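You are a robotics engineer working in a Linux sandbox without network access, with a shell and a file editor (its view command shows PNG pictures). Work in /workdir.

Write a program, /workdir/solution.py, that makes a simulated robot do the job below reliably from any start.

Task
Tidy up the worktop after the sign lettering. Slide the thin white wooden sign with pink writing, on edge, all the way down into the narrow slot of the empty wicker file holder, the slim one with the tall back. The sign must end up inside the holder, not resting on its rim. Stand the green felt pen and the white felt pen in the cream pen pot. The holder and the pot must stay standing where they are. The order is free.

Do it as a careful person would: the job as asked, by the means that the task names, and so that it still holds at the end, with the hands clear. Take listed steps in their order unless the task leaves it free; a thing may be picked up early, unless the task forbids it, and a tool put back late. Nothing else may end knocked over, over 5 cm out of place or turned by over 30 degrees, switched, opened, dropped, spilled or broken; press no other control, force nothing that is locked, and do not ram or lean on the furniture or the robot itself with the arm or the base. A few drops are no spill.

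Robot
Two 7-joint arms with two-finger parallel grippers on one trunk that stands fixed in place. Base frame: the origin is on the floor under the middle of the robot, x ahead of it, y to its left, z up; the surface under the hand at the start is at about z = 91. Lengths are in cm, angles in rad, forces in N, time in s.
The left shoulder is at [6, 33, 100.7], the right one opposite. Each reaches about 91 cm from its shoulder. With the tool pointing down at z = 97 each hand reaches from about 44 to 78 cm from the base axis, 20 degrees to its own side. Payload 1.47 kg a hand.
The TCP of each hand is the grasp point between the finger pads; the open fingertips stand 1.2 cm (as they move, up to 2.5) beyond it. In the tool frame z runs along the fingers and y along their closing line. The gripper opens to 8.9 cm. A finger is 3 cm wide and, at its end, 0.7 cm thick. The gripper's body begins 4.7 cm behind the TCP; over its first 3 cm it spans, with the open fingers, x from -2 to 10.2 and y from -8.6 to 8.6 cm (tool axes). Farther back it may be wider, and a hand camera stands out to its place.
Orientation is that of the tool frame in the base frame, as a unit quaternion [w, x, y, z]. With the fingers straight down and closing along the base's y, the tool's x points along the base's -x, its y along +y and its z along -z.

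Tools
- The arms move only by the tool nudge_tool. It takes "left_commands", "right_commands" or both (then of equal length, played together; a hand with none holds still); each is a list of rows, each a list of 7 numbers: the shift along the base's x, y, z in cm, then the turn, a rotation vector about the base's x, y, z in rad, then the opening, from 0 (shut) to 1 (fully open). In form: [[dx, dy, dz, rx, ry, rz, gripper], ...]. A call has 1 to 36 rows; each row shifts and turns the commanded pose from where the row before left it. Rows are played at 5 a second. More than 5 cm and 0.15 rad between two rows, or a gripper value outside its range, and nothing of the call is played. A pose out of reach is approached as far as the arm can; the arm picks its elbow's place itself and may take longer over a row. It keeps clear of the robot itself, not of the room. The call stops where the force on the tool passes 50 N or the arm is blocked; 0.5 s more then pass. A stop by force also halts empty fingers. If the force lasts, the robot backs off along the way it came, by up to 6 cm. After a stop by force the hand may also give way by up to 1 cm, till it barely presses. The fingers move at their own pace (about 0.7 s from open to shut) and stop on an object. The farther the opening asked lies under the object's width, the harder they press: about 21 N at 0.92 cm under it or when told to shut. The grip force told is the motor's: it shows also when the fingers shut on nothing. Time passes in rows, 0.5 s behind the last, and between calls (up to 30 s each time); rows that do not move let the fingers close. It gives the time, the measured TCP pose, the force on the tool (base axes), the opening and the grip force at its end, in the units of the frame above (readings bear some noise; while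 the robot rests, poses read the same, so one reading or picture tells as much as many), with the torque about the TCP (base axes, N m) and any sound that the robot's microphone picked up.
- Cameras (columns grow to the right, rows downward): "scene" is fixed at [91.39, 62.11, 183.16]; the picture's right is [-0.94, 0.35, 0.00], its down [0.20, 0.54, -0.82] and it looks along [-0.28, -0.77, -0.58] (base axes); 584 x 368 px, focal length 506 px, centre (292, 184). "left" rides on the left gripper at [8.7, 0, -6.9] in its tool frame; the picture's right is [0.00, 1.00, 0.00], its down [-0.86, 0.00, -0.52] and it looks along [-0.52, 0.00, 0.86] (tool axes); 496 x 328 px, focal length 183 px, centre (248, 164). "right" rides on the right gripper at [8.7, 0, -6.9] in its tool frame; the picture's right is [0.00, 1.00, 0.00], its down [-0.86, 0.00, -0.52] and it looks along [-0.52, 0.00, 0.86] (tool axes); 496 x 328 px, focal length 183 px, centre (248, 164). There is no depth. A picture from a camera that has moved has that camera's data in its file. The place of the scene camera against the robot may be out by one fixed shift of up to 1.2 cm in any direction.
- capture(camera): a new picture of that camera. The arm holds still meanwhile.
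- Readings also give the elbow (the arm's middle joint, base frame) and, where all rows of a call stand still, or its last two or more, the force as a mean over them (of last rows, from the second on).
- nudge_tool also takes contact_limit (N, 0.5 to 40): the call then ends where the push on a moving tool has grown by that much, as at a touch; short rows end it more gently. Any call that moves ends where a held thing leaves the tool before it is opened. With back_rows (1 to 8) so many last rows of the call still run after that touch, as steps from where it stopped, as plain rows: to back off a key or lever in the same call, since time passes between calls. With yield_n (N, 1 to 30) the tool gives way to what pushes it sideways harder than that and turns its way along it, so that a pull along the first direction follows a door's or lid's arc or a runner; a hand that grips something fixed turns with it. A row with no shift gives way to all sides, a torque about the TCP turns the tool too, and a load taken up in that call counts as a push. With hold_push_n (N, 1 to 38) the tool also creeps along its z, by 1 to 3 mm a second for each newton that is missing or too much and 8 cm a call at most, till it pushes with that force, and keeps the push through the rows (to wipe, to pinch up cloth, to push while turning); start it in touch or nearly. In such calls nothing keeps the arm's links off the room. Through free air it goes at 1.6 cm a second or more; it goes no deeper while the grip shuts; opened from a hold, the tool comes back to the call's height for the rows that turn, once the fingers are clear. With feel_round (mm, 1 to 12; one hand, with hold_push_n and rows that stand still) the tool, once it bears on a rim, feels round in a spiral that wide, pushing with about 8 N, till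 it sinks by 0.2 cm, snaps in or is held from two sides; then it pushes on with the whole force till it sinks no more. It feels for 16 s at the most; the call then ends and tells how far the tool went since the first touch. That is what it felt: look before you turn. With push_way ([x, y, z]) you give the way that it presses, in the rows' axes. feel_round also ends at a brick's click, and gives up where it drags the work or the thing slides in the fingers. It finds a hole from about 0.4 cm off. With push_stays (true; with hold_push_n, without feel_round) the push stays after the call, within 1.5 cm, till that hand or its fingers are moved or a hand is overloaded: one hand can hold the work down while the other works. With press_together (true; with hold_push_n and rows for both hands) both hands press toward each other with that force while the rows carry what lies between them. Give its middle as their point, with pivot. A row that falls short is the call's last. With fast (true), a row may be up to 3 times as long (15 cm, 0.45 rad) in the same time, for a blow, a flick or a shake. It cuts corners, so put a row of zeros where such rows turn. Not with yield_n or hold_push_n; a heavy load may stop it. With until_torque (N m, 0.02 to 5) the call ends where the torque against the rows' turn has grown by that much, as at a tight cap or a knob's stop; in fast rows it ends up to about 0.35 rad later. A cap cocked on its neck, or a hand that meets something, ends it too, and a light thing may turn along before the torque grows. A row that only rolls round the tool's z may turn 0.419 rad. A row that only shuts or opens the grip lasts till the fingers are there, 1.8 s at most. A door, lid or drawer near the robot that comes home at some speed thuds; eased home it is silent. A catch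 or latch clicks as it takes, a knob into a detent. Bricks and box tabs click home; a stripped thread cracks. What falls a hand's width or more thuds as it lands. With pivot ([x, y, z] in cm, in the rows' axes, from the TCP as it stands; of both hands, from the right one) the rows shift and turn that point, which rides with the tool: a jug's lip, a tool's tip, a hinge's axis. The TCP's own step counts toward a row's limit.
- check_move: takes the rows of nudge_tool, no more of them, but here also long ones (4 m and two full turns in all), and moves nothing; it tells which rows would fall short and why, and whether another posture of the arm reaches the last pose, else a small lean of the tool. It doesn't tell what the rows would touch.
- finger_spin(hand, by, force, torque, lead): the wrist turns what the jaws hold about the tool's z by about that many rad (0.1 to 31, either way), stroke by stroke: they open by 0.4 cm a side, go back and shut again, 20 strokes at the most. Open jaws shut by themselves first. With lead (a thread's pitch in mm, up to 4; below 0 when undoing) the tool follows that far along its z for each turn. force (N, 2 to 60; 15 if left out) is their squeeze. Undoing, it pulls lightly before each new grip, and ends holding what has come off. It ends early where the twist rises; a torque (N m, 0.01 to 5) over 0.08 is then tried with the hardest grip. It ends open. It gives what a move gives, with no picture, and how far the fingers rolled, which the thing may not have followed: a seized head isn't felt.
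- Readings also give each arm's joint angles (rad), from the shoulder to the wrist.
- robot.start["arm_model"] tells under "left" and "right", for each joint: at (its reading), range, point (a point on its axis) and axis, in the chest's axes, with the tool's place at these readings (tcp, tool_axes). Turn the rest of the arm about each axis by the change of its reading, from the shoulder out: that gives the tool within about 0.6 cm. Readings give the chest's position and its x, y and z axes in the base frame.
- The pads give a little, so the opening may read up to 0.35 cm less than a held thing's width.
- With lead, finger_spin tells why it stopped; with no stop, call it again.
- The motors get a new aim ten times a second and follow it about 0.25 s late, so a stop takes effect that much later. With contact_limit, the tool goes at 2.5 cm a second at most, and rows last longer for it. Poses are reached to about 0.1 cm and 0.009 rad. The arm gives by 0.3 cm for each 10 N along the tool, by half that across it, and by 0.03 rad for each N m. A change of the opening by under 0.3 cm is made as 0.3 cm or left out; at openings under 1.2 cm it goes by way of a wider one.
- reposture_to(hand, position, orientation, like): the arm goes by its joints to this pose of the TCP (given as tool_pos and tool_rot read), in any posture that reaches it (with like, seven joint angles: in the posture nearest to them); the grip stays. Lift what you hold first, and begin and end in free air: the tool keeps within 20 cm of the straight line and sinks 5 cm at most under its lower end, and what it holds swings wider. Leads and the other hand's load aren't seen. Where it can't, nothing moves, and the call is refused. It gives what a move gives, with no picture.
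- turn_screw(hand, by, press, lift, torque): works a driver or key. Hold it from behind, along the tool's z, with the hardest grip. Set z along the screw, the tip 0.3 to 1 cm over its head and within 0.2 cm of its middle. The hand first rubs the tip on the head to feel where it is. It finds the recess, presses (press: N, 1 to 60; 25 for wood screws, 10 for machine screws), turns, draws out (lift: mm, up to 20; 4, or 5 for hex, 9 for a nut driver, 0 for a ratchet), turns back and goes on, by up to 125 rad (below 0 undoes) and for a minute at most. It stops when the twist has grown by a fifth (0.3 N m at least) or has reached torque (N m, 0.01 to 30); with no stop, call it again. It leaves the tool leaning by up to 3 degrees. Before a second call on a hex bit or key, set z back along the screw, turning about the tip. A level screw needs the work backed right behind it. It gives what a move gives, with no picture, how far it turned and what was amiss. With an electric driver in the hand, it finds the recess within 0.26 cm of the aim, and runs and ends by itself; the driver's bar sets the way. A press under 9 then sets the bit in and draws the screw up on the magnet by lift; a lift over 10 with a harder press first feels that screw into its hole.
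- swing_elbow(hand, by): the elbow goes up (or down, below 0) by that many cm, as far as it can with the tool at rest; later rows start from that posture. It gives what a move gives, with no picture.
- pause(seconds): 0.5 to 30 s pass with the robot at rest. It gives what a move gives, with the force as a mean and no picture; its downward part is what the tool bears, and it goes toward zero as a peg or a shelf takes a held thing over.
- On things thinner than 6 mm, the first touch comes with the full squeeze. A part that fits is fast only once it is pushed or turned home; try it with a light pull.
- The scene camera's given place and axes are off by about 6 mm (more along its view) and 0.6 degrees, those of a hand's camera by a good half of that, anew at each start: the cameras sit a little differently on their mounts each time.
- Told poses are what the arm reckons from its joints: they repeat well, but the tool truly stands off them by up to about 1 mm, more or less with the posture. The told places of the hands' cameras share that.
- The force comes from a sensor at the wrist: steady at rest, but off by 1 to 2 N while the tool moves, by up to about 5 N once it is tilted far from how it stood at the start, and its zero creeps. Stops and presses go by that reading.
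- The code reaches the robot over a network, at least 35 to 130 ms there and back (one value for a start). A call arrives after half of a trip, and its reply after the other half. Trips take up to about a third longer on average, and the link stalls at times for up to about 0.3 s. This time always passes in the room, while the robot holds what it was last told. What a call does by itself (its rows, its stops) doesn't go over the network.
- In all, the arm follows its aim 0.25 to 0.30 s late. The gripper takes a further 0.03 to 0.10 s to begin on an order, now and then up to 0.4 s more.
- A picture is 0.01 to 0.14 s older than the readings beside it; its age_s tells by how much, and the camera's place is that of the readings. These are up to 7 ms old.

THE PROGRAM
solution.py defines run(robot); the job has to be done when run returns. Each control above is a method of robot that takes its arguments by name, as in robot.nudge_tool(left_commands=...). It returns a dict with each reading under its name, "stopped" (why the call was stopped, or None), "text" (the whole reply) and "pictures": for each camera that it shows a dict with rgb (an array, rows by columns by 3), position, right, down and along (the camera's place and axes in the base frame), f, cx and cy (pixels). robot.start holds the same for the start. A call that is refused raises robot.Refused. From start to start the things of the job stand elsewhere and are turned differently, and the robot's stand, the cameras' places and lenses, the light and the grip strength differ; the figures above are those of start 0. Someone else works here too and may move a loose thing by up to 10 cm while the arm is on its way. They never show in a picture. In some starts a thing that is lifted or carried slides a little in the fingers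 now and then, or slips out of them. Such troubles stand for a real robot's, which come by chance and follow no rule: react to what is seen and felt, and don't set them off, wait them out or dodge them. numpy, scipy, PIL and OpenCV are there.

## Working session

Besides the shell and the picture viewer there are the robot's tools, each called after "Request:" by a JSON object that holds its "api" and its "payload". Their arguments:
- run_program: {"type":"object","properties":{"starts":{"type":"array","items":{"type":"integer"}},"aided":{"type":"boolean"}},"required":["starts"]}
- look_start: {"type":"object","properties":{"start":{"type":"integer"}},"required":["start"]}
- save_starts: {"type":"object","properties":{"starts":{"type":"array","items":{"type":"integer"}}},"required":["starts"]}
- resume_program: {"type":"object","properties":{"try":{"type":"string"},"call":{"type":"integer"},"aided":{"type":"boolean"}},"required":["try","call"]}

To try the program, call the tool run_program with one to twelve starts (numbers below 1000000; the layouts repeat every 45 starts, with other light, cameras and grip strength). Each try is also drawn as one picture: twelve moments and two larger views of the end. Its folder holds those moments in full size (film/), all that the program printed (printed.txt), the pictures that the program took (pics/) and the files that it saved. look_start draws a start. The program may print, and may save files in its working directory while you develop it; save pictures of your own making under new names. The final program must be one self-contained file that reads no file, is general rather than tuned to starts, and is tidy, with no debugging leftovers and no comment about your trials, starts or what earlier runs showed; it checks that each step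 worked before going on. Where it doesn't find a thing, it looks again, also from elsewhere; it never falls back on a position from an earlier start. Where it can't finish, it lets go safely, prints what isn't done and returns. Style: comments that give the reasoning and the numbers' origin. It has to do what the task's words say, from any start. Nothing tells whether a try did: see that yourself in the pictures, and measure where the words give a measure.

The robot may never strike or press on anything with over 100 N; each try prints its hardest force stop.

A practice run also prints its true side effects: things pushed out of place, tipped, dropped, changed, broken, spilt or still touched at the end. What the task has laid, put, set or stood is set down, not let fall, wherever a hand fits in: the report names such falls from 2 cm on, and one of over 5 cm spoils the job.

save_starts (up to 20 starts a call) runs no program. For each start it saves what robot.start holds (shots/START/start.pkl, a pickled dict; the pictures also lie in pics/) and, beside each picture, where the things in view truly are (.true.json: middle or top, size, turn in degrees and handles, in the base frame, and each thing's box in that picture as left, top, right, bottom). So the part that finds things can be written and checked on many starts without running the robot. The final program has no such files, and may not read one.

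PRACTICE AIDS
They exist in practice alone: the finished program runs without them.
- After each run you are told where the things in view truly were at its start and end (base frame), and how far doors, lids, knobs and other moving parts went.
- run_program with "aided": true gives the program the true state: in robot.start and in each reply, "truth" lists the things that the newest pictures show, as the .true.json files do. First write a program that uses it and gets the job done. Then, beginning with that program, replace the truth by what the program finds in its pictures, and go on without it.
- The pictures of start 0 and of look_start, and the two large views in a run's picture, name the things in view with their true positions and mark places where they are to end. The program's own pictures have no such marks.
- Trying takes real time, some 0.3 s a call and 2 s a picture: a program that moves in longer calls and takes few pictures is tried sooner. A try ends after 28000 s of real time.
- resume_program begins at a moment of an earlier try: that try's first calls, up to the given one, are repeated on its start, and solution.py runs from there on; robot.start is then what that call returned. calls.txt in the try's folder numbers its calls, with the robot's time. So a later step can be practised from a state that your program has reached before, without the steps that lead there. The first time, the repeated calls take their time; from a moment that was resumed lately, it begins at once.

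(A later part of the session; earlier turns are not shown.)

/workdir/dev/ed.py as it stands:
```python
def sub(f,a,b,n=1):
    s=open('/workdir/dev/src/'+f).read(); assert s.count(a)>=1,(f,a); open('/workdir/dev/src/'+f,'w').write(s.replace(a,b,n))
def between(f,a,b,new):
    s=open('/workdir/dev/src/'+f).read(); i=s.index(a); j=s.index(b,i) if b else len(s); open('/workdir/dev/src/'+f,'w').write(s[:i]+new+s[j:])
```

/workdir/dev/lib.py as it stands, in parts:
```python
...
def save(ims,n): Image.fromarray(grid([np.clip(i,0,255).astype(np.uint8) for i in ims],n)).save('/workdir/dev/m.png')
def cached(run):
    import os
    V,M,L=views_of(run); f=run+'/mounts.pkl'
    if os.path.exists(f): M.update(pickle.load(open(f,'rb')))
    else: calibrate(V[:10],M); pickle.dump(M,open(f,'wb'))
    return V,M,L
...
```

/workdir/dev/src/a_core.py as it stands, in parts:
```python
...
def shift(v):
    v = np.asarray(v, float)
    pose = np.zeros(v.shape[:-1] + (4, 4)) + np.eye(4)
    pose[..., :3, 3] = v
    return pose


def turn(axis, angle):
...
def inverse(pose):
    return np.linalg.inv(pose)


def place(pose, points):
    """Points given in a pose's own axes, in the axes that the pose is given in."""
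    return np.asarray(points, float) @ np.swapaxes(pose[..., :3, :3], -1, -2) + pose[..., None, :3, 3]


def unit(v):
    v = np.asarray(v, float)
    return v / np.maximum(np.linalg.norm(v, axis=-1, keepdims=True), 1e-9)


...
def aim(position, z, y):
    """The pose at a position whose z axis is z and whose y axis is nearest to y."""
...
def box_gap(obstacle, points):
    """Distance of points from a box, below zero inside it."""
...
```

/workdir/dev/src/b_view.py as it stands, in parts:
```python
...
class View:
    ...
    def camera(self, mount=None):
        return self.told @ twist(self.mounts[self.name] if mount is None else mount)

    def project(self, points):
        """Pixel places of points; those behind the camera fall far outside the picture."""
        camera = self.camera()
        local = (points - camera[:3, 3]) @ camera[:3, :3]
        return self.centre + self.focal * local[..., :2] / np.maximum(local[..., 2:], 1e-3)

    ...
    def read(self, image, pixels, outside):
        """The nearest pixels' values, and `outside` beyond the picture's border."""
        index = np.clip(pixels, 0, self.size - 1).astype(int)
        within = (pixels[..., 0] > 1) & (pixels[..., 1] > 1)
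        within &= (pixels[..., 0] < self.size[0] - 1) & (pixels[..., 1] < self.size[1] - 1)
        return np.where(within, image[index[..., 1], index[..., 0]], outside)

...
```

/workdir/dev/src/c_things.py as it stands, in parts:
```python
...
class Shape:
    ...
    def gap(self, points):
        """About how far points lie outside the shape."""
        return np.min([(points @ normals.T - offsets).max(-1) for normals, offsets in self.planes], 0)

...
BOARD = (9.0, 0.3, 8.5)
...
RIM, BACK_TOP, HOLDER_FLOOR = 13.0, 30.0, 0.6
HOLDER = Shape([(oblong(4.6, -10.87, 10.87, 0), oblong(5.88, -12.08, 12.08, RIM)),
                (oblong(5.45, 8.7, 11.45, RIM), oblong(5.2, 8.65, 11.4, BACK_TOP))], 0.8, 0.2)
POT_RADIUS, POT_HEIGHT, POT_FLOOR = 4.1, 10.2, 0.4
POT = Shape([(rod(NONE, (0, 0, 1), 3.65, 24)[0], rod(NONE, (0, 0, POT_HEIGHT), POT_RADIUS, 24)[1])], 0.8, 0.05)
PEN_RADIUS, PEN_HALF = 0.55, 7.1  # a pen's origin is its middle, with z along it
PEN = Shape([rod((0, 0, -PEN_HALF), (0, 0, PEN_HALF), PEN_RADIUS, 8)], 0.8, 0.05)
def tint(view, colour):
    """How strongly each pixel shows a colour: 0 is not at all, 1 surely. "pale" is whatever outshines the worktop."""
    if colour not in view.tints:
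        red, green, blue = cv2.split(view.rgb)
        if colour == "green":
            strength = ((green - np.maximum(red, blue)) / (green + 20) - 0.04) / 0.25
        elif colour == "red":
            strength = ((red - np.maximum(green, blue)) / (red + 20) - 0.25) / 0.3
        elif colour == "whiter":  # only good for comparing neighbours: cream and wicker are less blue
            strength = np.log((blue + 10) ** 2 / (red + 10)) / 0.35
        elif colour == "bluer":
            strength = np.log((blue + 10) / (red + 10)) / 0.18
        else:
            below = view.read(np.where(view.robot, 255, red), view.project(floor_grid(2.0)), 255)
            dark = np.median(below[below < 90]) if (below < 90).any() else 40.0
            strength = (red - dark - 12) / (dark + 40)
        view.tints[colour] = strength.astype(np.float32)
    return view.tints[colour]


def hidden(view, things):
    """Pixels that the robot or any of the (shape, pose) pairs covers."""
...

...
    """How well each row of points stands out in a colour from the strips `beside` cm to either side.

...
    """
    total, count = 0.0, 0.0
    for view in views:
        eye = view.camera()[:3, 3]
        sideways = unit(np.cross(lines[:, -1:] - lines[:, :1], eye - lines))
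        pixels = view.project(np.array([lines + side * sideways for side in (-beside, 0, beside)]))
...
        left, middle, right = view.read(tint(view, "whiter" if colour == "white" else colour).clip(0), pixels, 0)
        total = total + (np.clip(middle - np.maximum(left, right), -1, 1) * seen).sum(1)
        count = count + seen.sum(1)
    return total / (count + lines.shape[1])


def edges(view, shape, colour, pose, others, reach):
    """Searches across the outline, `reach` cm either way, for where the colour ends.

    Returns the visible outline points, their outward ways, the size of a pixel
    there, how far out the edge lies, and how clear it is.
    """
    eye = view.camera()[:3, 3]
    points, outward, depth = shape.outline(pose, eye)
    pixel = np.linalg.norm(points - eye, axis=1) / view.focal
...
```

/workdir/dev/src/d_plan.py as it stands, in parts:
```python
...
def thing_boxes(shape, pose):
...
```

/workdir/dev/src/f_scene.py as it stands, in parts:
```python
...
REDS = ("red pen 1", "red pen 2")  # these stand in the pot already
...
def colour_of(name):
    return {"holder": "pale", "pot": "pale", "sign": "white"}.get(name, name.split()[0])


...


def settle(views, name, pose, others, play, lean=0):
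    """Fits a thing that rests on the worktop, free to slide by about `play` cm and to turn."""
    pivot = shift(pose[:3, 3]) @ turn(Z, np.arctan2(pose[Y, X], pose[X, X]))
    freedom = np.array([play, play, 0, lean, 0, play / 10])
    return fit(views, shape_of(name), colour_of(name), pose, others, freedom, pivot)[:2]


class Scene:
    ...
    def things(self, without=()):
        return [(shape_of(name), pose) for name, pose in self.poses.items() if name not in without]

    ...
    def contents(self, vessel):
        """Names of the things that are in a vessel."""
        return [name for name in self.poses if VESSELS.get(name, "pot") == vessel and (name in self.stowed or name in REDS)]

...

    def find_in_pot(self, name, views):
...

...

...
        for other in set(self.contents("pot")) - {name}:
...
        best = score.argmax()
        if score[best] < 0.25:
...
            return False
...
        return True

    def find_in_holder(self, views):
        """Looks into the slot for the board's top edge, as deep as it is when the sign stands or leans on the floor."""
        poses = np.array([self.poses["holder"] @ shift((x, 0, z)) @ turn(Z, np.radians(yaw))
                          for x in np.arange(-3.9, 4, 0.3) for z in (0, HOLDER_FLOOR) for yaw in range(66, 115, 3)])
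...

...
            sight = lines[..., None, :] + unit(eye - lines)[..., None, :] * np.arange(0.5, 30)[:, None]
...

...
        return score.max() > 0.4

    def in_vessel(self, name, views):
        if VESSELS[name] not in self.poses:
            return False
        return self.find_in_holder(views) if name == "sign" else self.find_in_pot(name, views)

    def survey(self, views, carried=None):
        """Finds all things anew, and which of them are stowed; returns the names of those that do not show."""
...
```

View /workdir/dev/m.png

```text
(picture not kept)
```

```bash
cd /workdir; python - <<'E'
exec(open('/workdir/dev/ed.py').read())
between('c_things.py','def streaks(','def edges(','''def streaks(views, colour, lines, beside, others, in_sight):
    """How well each row of points stands out in a colour from the strips `beside` cm to either side.

    Near 1 means that it does so wherever it is `in_sight` of an eye and not hidden by
    the other things; plain ground gives 0 or less.
    """
    total, count = 0.0, 0.0
    for view in views:
        eye = view.camera()[:3, 3]
        sideways = unit(np.cross(lines[:, -1:] - lines[:, :1], eye - lines))
        pixels = view.project(np.array([lines + side * sideways for side in (-beside, 0, beside)]))
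        seen = in_sight(eye) & ~view.read(hidden(view, others), pixels, True).any(0)
        left, middle, right = view.read(tint(view, "whiter" if colour == "white" else colour).clip(0), pixels, 0)
        total = total + (np.clip(middle - np.maximum(left, right), -1, 1) * seen).sum(1)
        count = count + seen.sum(1)
    return total / (count + lines.shape[1])


''')
between('f_scene.py','    def find_in_pot(','    def in_vessel(','''    def find_in_pot(self, name, views):
        """Tries all lines from the pot's floor through its mouth for a pen; tells whether it is there."""
        pot = self.poses["pot"][:3, 3]
        feet, mouth = pot + disc(2.8, 0.8, POT_FLOOR), pot + disc(3.3, 0.3, POT_HEIGHT)
        feet, mouth = np.repeat(feet, len(mouth), 0), np.tile(mouth, (len(feet), 1))
        lines = feet[:, None] + unit(mouth - feet)[:, None] * np.array([6, 8, 9.8, 11, 12, 12.8, 13.6])[:, None]

        def in_sight(eye):
            depth = pot[Z] + POT_HEIGHT - lines[..., Z:]
            at_rim = lines + (eye - lines) * depth / (eye[Z] - lines[..., Z:]).clip(0.1)
            return (depth[..., 0] < 0) | (np.linalg.norm((at_rim - pot)[..., :2], axis=-1) < 3)

        score = streaks(views, colour_of(name), lines, 1.0, self.things([name, "pot"] + self.contents("pot")), in_sight)
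        for other in set(self.contents("pot")) - {name}:
            score[(PEN.gap(place(inverse(self.poses[other]), lines[:, 3:])) < 0.4).any(1)] = 0
        best = score.argmax()
        if score[best] < 0.25:
            note('inpot', name, score[best])
            return False
        weights = np.maximum(score - 0.8 * score[best], 0) * (np.linalg.norm(mouth - mouth[best], axis=1) < 0.8)
        foot, through = np.average(feet, 0, weights), np.average(mouth, 0, weights)
        self.poses[name] = aim(foot, through - foot, (0, 1, 0)) @ shift((0, 0, PEN_HALF))
        note('inpot', name, score[best], self.poses[name])
        return True

    def find_in_holder(self, views):
        """Looks into the slot for the board's top edge, as deep as it is when the sign stands or leans on the floor."""
        poses = np.array([self.poses["holder"] @ shift((x, 0, z)) @ turn(Z, np.radians(yaw))
                          for x in np.arange(-3.9, 4, 0.3) for z in (0, HOLDER_FLOOR) for yaw in range(66, 115, 3)])
        lines = place(poses, [(x, 0, BOARD[Z]) for x in range(-7, 8)])

        def in_sight(eye):
            sight = lines[..., None, :] + unit(eye - lines)[..., None, :] * np.arange(0.5, 30)[:, None]
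            return np.all([box_gap(wall, sight).min(-1) > 0.6 for wall in thing_boxes(HOLDER, self.poses["holder"])], 0)

        score = streaks(views, "white", lines, 0.8, [], in_sight)
        note('inholder', score.max())
        return score.max() > 0.4

''')
sub('f_scene.py','''def settle(''','''def disc(radius, step, z):
    """A grid of points that fills a level circle."""
    points = np.stack(np.meshgrid(*[np.arange(-radius, radius + step / 2, step)] * 2, [z]), -1).reshape(-1, 3)
    return points[np.linalg.norm(points[:, :2], axis=1) <= radius + step / 4]


def settle(''')
E
cat > dev/t26.py <<'E'
exec(open('/workdir/dev/lib.py').read())
# in-pot search on the first and the last tour of runs, against the truth
for run in sys.argv[1:]:
    V,M,L=cached(run); S=Scene(); S.survey(V[:10])
    for tag,idx in(('first',range(10)),('last',range(len(V)-7,len(V)))):
        vs=[V[i] for i in idx]; T={tuple(t['centre']):t for i in list(idx)[-7:] for t in L[i]['truth'] if t['name']=='felt pen' and 'centre' in t and t['centre'][2]>95}
        S.stowed=set(); out=[]; got=[]
        def note(*a): got.append(a)
        for n in REDS+('green pen','white pen'): S.poses.pop(n,None)
        t0=time.time()
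        for n in REDS+('green pen','white pen'):
            ok=S.find_in_pot(n,vs); a=got[-1]
            if ok:
                S.stowed.add(n); c=a[3][:3,3]; t=min(T.values(),key=lambda t:np.linalg.norm(c-t['centre'])) if T else dict(centre=c*0,tilt=0)
                out.append(f"{n[0]} {a[2]:.2f} e{np.linalg.norm(c-t['centre']):.1f} t{np.degrees(np.arccos(a[3][2,2])):.0f}/{min(t['tilt'],180-t['tilt'])}")
            else: out.append(f"{n[0]} ({a[2]:.2f})")
        print(run[5:],tag,' | '.join(out),f'{time.time()-t0:.1f}s')
E
OMP_NUM_THREADS=1 python dev/t26.py runs/022_start* runs/020_start42 runs/020_start6
```

```text
022_start1 first r 0.70 e0.3 t2/0 | r 0.66 e0.1 t1/0 | g (0.01) | w 0.72 e1.0 t3/0 1.6s
022_start1 last r 0.63 e0.4 t3/0 | r 0.62 e0.1 t2/0 | g 0.46 e0.1 t8/8 | w 0.66 e1.0 t4/0 1.2s
022_start2 first r 0.59 e0.3 t2/0 | r 0.59 e0.5 t2/0 | g (0.00) | w 0.33 e1.4 t8/0 1.6s
022_start2 last r 0.78 e0.6 t3/0 | r 0.78 e0.5 t4/0 | g 0.45 e0.4 t11/7 | w 0.68 e1.0 t2/0 1.2s
022_start3 first r 0.62 e0.2 t2/0 | r 0.53 e2.3 t1/0 | g (0.00) | w (0.15) 1.6s
022_start3 last r 0.62 e2.9 t24/31 | r 0.59 e1.5 t25/31 | g 0.45 e0.5 t27/31 | w (0.06) 1.3s
022_start34 first r 0.73 e0.2 t1/0 | r 0.73 e0.1 t1/0 | g (0.00) | w 0.41 e1.0 t12/0 1.5s
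022_start34 last r 0.64 e0.2 t2/0 | r 0.58 e0.1 t2/0 | g 0.75 e0.5 t14/7 | w 0.73 e0.3 t12/10 1.1s
022_start40 first r 0.59 e132.6 t5/0 | r 0.52 e133.0 t5/0 | g (0.00) | w (0.15) 1.5s
022_start40 last r 0.51 e3.4 t3/8 | r 0.40 e3.3 t5/9 | g 0.67 e0.4 t10/8 | w 0.76 e0.3 t10/9 1.1s
022_start6 first r 0.56 e129.4 t3/0 | r 0.47 e128.9 t6/0 | g (0.01) | w 0.26 e128.6 t7/0 1.5s
022_start6 last r 0.46 e3.8 t2/8 | r 0.45 e2.3 t9/7 | g 0.73 e0.2 t9/8 | w 0.75 e0.3 t9/7 1.1s
020_start42 first r 0.67 e125.5 t3/0 | r 0.61 e126.3 t2/0 | g (0.00) | w 0.28 e125.1 t15/0 1.4s
020_start42 last r 0.62 e1.3 t4/23 | r 0.60 e2.9 t1/15 | g 0.29 e0.7 t26/23 | w 0.52 e0.4 t9/15 1.0s
020_start6 first r 0.54 e129.4 t2/0 | r 0.48 e128.9 t6/0 | g (0.01) | w (0.25) 1.4s
020_start6 last r 0.69 e0.3 t2/0 | r 0.59 e0.2 t1/0 | g (0.01) | w 0.70 e0.4 t10/8 1.0s
```

```bash
cd /workdir; python - <<'E'
exec(open('/workdir/dev/ed.py').read())
sub('f_scene.py','''        score = streaks(views, colour_of(name), lines, 1.0, self.things([name, "pot"] + self.contents("pot")), in_sight)
''','''        # Beside a dark pen the cream pot looks like a white streak, so the others are left out in looking for that one.
        others = self.things([name, "pot"] + REDS_LIST * (colour_of(name) != "white"))
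        score = streaks(views, colour_of(name), lines, 1.0, others, in_sight)
'''.replace('REDS_LIST','list(REDS)'))
E
OMP_NUM_THREADS=1 python dev/t26.py runs/022_start* runs/020_start42 runs/020_start6 | cut -d'|' -f1,3,4 | sed 's/ r .*t[0-9]*\/[0-9]* | g/ g/'
```

```text
022_start1 first g (0.01) | w 0.43 e1.7 t28/0 1.4s
022_start1 last g 0.46 e0.1 t8/8 | w 0.49 e0.8 t9/6 1.0s
022_start2 first g (0.00) | w 0.41 e1.3 t19/0 1.6s
022_start2 last g 0.45 e0.4 t11/7 | w 0.51 e2.0 t19/0 1.1s
022_start3 first g (0.00) | w 0.36 e0.6 t13/0 1.5s
022_start3 last g 0.45 e0.5 t27/31 | w 0.30 e0.9 t22/31 1.1s
022_start34 first g (0.00) | w 0.44 e2.0 t9/0 1.6s
022_start34 last g 0.75 e0.5 t14/7 | w 0.75 e0.5 t12/10 1.1s
022_start40 first g (0.00) | w 0.36 e133.1 t18/0 1.4s
022_start40 last g 0.67 e0.4 t10/8 | w 0.71 e0.3 t10/9 1.0s
022_start6 first g (0.01) | w 0.42 e129.0 t11/0 1.4s
022_start6 last g 0.73 e0.2 t9/8 | w 0.63 e0.6 t12/7 1.0s
020_start42 first g (0.00) | w 0.46 e125.7 t19/0 1.4s
020_start42 last g 0.29 e0.7 t26/23 | w 0.31 e2.1 t27/15 1.0s
020_start6 first g (0.01) | w 0.46 e128.8 t22/0 1.4s
020_start6 last g (0.01) | w 0.68 e0.7 t11/8 1.0s
```

```bash
cd /workdir; cat > dev/t27.py <<'E'
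exec(open('/workdir/dev/lib.py').read())
ims=[]
for run in sys.argv[1:]:
    V,M,L=cached(run); S=Scene(); S.survey(V[:10]); P=S.poses['pot']; r1=[];r2=[]
    for v in V[-7:]:
        u=v.project(P[:3,3]+(0,0,10)); k=np.linalg.norm(v.camera()[:3,3]-P[:3,3]-(0,0,10))/v.focal*12
        A=np.array([[k,0,110-k*u[0]],[0,k,100-k*u[1]]]); W=lambda im:cv2.warpAffine(im,A,(220,200),flags=cv2.INTER_LINEAR)
        m=hidden(v,[(POT,P)])&~v.robot&(tint(v,'pale')>.8)&(tint(v,'red')<0)&(tint(v,'green')<0)
        ref=np.median(tint(v,'bluer')[m]) if m.any() else 0
        t=np.minimum((tint(v,'bluer')-ref)/0.6,tint(v,'pale')).clip(0,1)
        r1.append(W(v.rgb)); r2.append(W(np.repeat(t[...,None]*255,3,2).astype(np.float32)))
    ims+=r1+r2
save(ims,7)
E
OMP_NUM_THREADS=1 python dev/t27.py runs/022_start1 runs/020_start42 runs/022_start2
```

```text
(no output)
```

View /workdir/dev/m.png

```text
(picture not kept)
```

```bash
cd /workdir; python - <<'E'
exec(open('/workdir/dev/ed.py').read())
between('c_things.py','def streaks(','def edges(','''def streaks(views, colour, lines, beside, vessel, others, in_sight):
    """How well each row of points in a vessel stands out in a colour from the strips `beside` cm to either side.

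    Near 1 means that it does so wherever it is `in_sight` of an eye and not hidden by
    the other things; plain ground gives 0 or less.
    """
    total, count = 0.0, 0.0
    for view in views:
        image, eye = tint(view, colour), view.camera()[:3, 3]
        if colour == "white":  # has to be bluer than the cream or the wicker
            walls = tint(view, "bluer")[hidden(view, [vessel]) & ~view.robot & (image > 0.8)]
            if len(walls) < 20:
                continue
            image = np.minimum(image, (tint(view, "bluer") - np.median(walls)) / 0.6)
        sideways = unit(np.cross(lines[:, -1:] - lines[:, :1], eye - lines))
        pixels = view.project(np.array([lines + side * sideways for side in (-beside, 0, beside)]))
        seen = in_sight(eye) & ~view.read(hidden(view, others), pixels, True).any(0)
        left, middle, right = view.read(image.clip(0, 1), pixels, 0)
        total = total + ((middle - (left + right) / 2) * seen).sum(1)
        count = count + seen.sum(1)
    return (total + np.zeros(len(lines))) / (count + lines.shape[1])


''')
between('c_things.py','''        elif colour == "whiter":''','''        elif colour == "bluer"''','')
between('f_scene.py','''        def in_sight(eye):
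            depth''','''        for other in set''','''        def in_sight(eye):
            """Not behind the wall, and not in line with the rim, which looks like a white streak itself."""
            depth = pot[Z] + POT_HEIGHT - lines[..., Z:]
            at_rim = lines + (eye - lines) * depth / (eye[Z] - lines[..., Z:]).clip(0.1)
            out = np.linalg.norm((at_rim - pot)[..., :2], axis=-1)
            return (out < 3.3) | ((out > 4.6) & (depth[..., 0] < 0))

        others = self.things([name, "pot"] + self.contents("pot"))
        score = streaks(views, colour_of(name), lines, 1.1, (POT, self.poses["pot"]), others, in_sight)
''')
sub('f_scene.py','lines, 0.8, [], in_sight)','lines, 0.8, (HOLDER, self.poses["holder"]), [], in_sight)')
E
cat >> dev/t26.py <<'E'
        S.find_in_holder(vs); print('      holder %.2f'%got[-1][1])
E
OMP_NUM_THREADS=1 python dev/t26.py runs/022_start* runs/020_start42 runs/020_start6 | paste - - | sed 's/ e1[0-9][0-9]\.[0-9]//g; s/\s\s*/ /g'
```

```text
022_start1 first r 0.65 e0.3 t3/0 | r 0.63 e0.1 t1/0 | g (0.01) | w (0.10) 1.3s holder 0.02
022_start1 last r 0.60 e0.1 t1/0 | r 0.60 e0.4 t3/0 | g 0.43 e0.3 t12/8 | w 0.28 e0.8 t18/6 1.0s holder 0.46
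022_start2 first r 0.72 e0.6 t4/0 | r 0.68 e0.2 t2/0 | g (0.00) | w (0.07) 1.4s holder 0.01
022_start2 last r 0.76 e0.6 t4/0 | r 0.72 e1.0 t5/0 | g 0.42 e0.6 t13/7 | w (0.15) 1.0s holder 0.39
022_start3 first r 0.63 e0.1 t3/0 | r 0.57 e2.2 t3/0 | g (0.00) | w (0.07) 1.4s holder 0.01
022_start3 last r 0.65 e3.2 t21/31 | r 0.56 e1.6 t23/31 | g 0.45 e1.2 t21/31 | w (0.08) 1.0s holder 0.30
022_start34 first r 0.74 e0.1 t2/0 | r 0.73 e0.2 t1/0 | g (0.00) | w (0.06) 1.3s holder 0.01
022_start34 last r 0.62 e0.3 t2/0 | r 0.58 e0.1 t2/0 | g 0.76 e0.6 t15/7 | w 0.28 e0.5 t15/10 0.9s holder 0.11
022_start40 first r 0.61 t4/0 | r 0.60 t4/0 | g (0.00) | w (0.04) 1.3s holder 0.01
022_start40 last r 0.58 e3.3 t5/8 | r 0.44 e3.4 t4/9 | g 0.63 e0.3 t10/8 | w 0.53 e0.4 t9/9 1.0s holder 0.12
022_start6 first r 0.59 t3/0 | r 0.57 t3/0 | g (0.01) | w (0.05) 1.4s holder 0.01
022_start6 last r 0.56 e3.1 t2/7 | r 0.52 e3.9 t2/8 | g 0.71 e0.2 t10/8 | w 0.58 e0.3 t8/7 1.0s holder 0.01
020_start42 first r 0.66 t3/0 | r 0.65 t4/0 | g (0.00) | w (0.04) 1.4s holder 0.01
020_start42 last r 0.64 e1.3 t4/15 | r 0.61 e2.9 t2/15 | g (0.23) | w 0.30 e0.2 t14/15 1.0s holder 0.61
020_start6 first r 0.59 t3/0 | r 0.57 t3/0 | g (0.01) | w (0.05) 1.4s holder 0.02
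020_start6 last r 0.69 e0.3 t3/0 | r 0.64 e0.2 t2/0 | g (0.00) | w 0.44 e0.6 t10/8 1.0s holder 0.02
```

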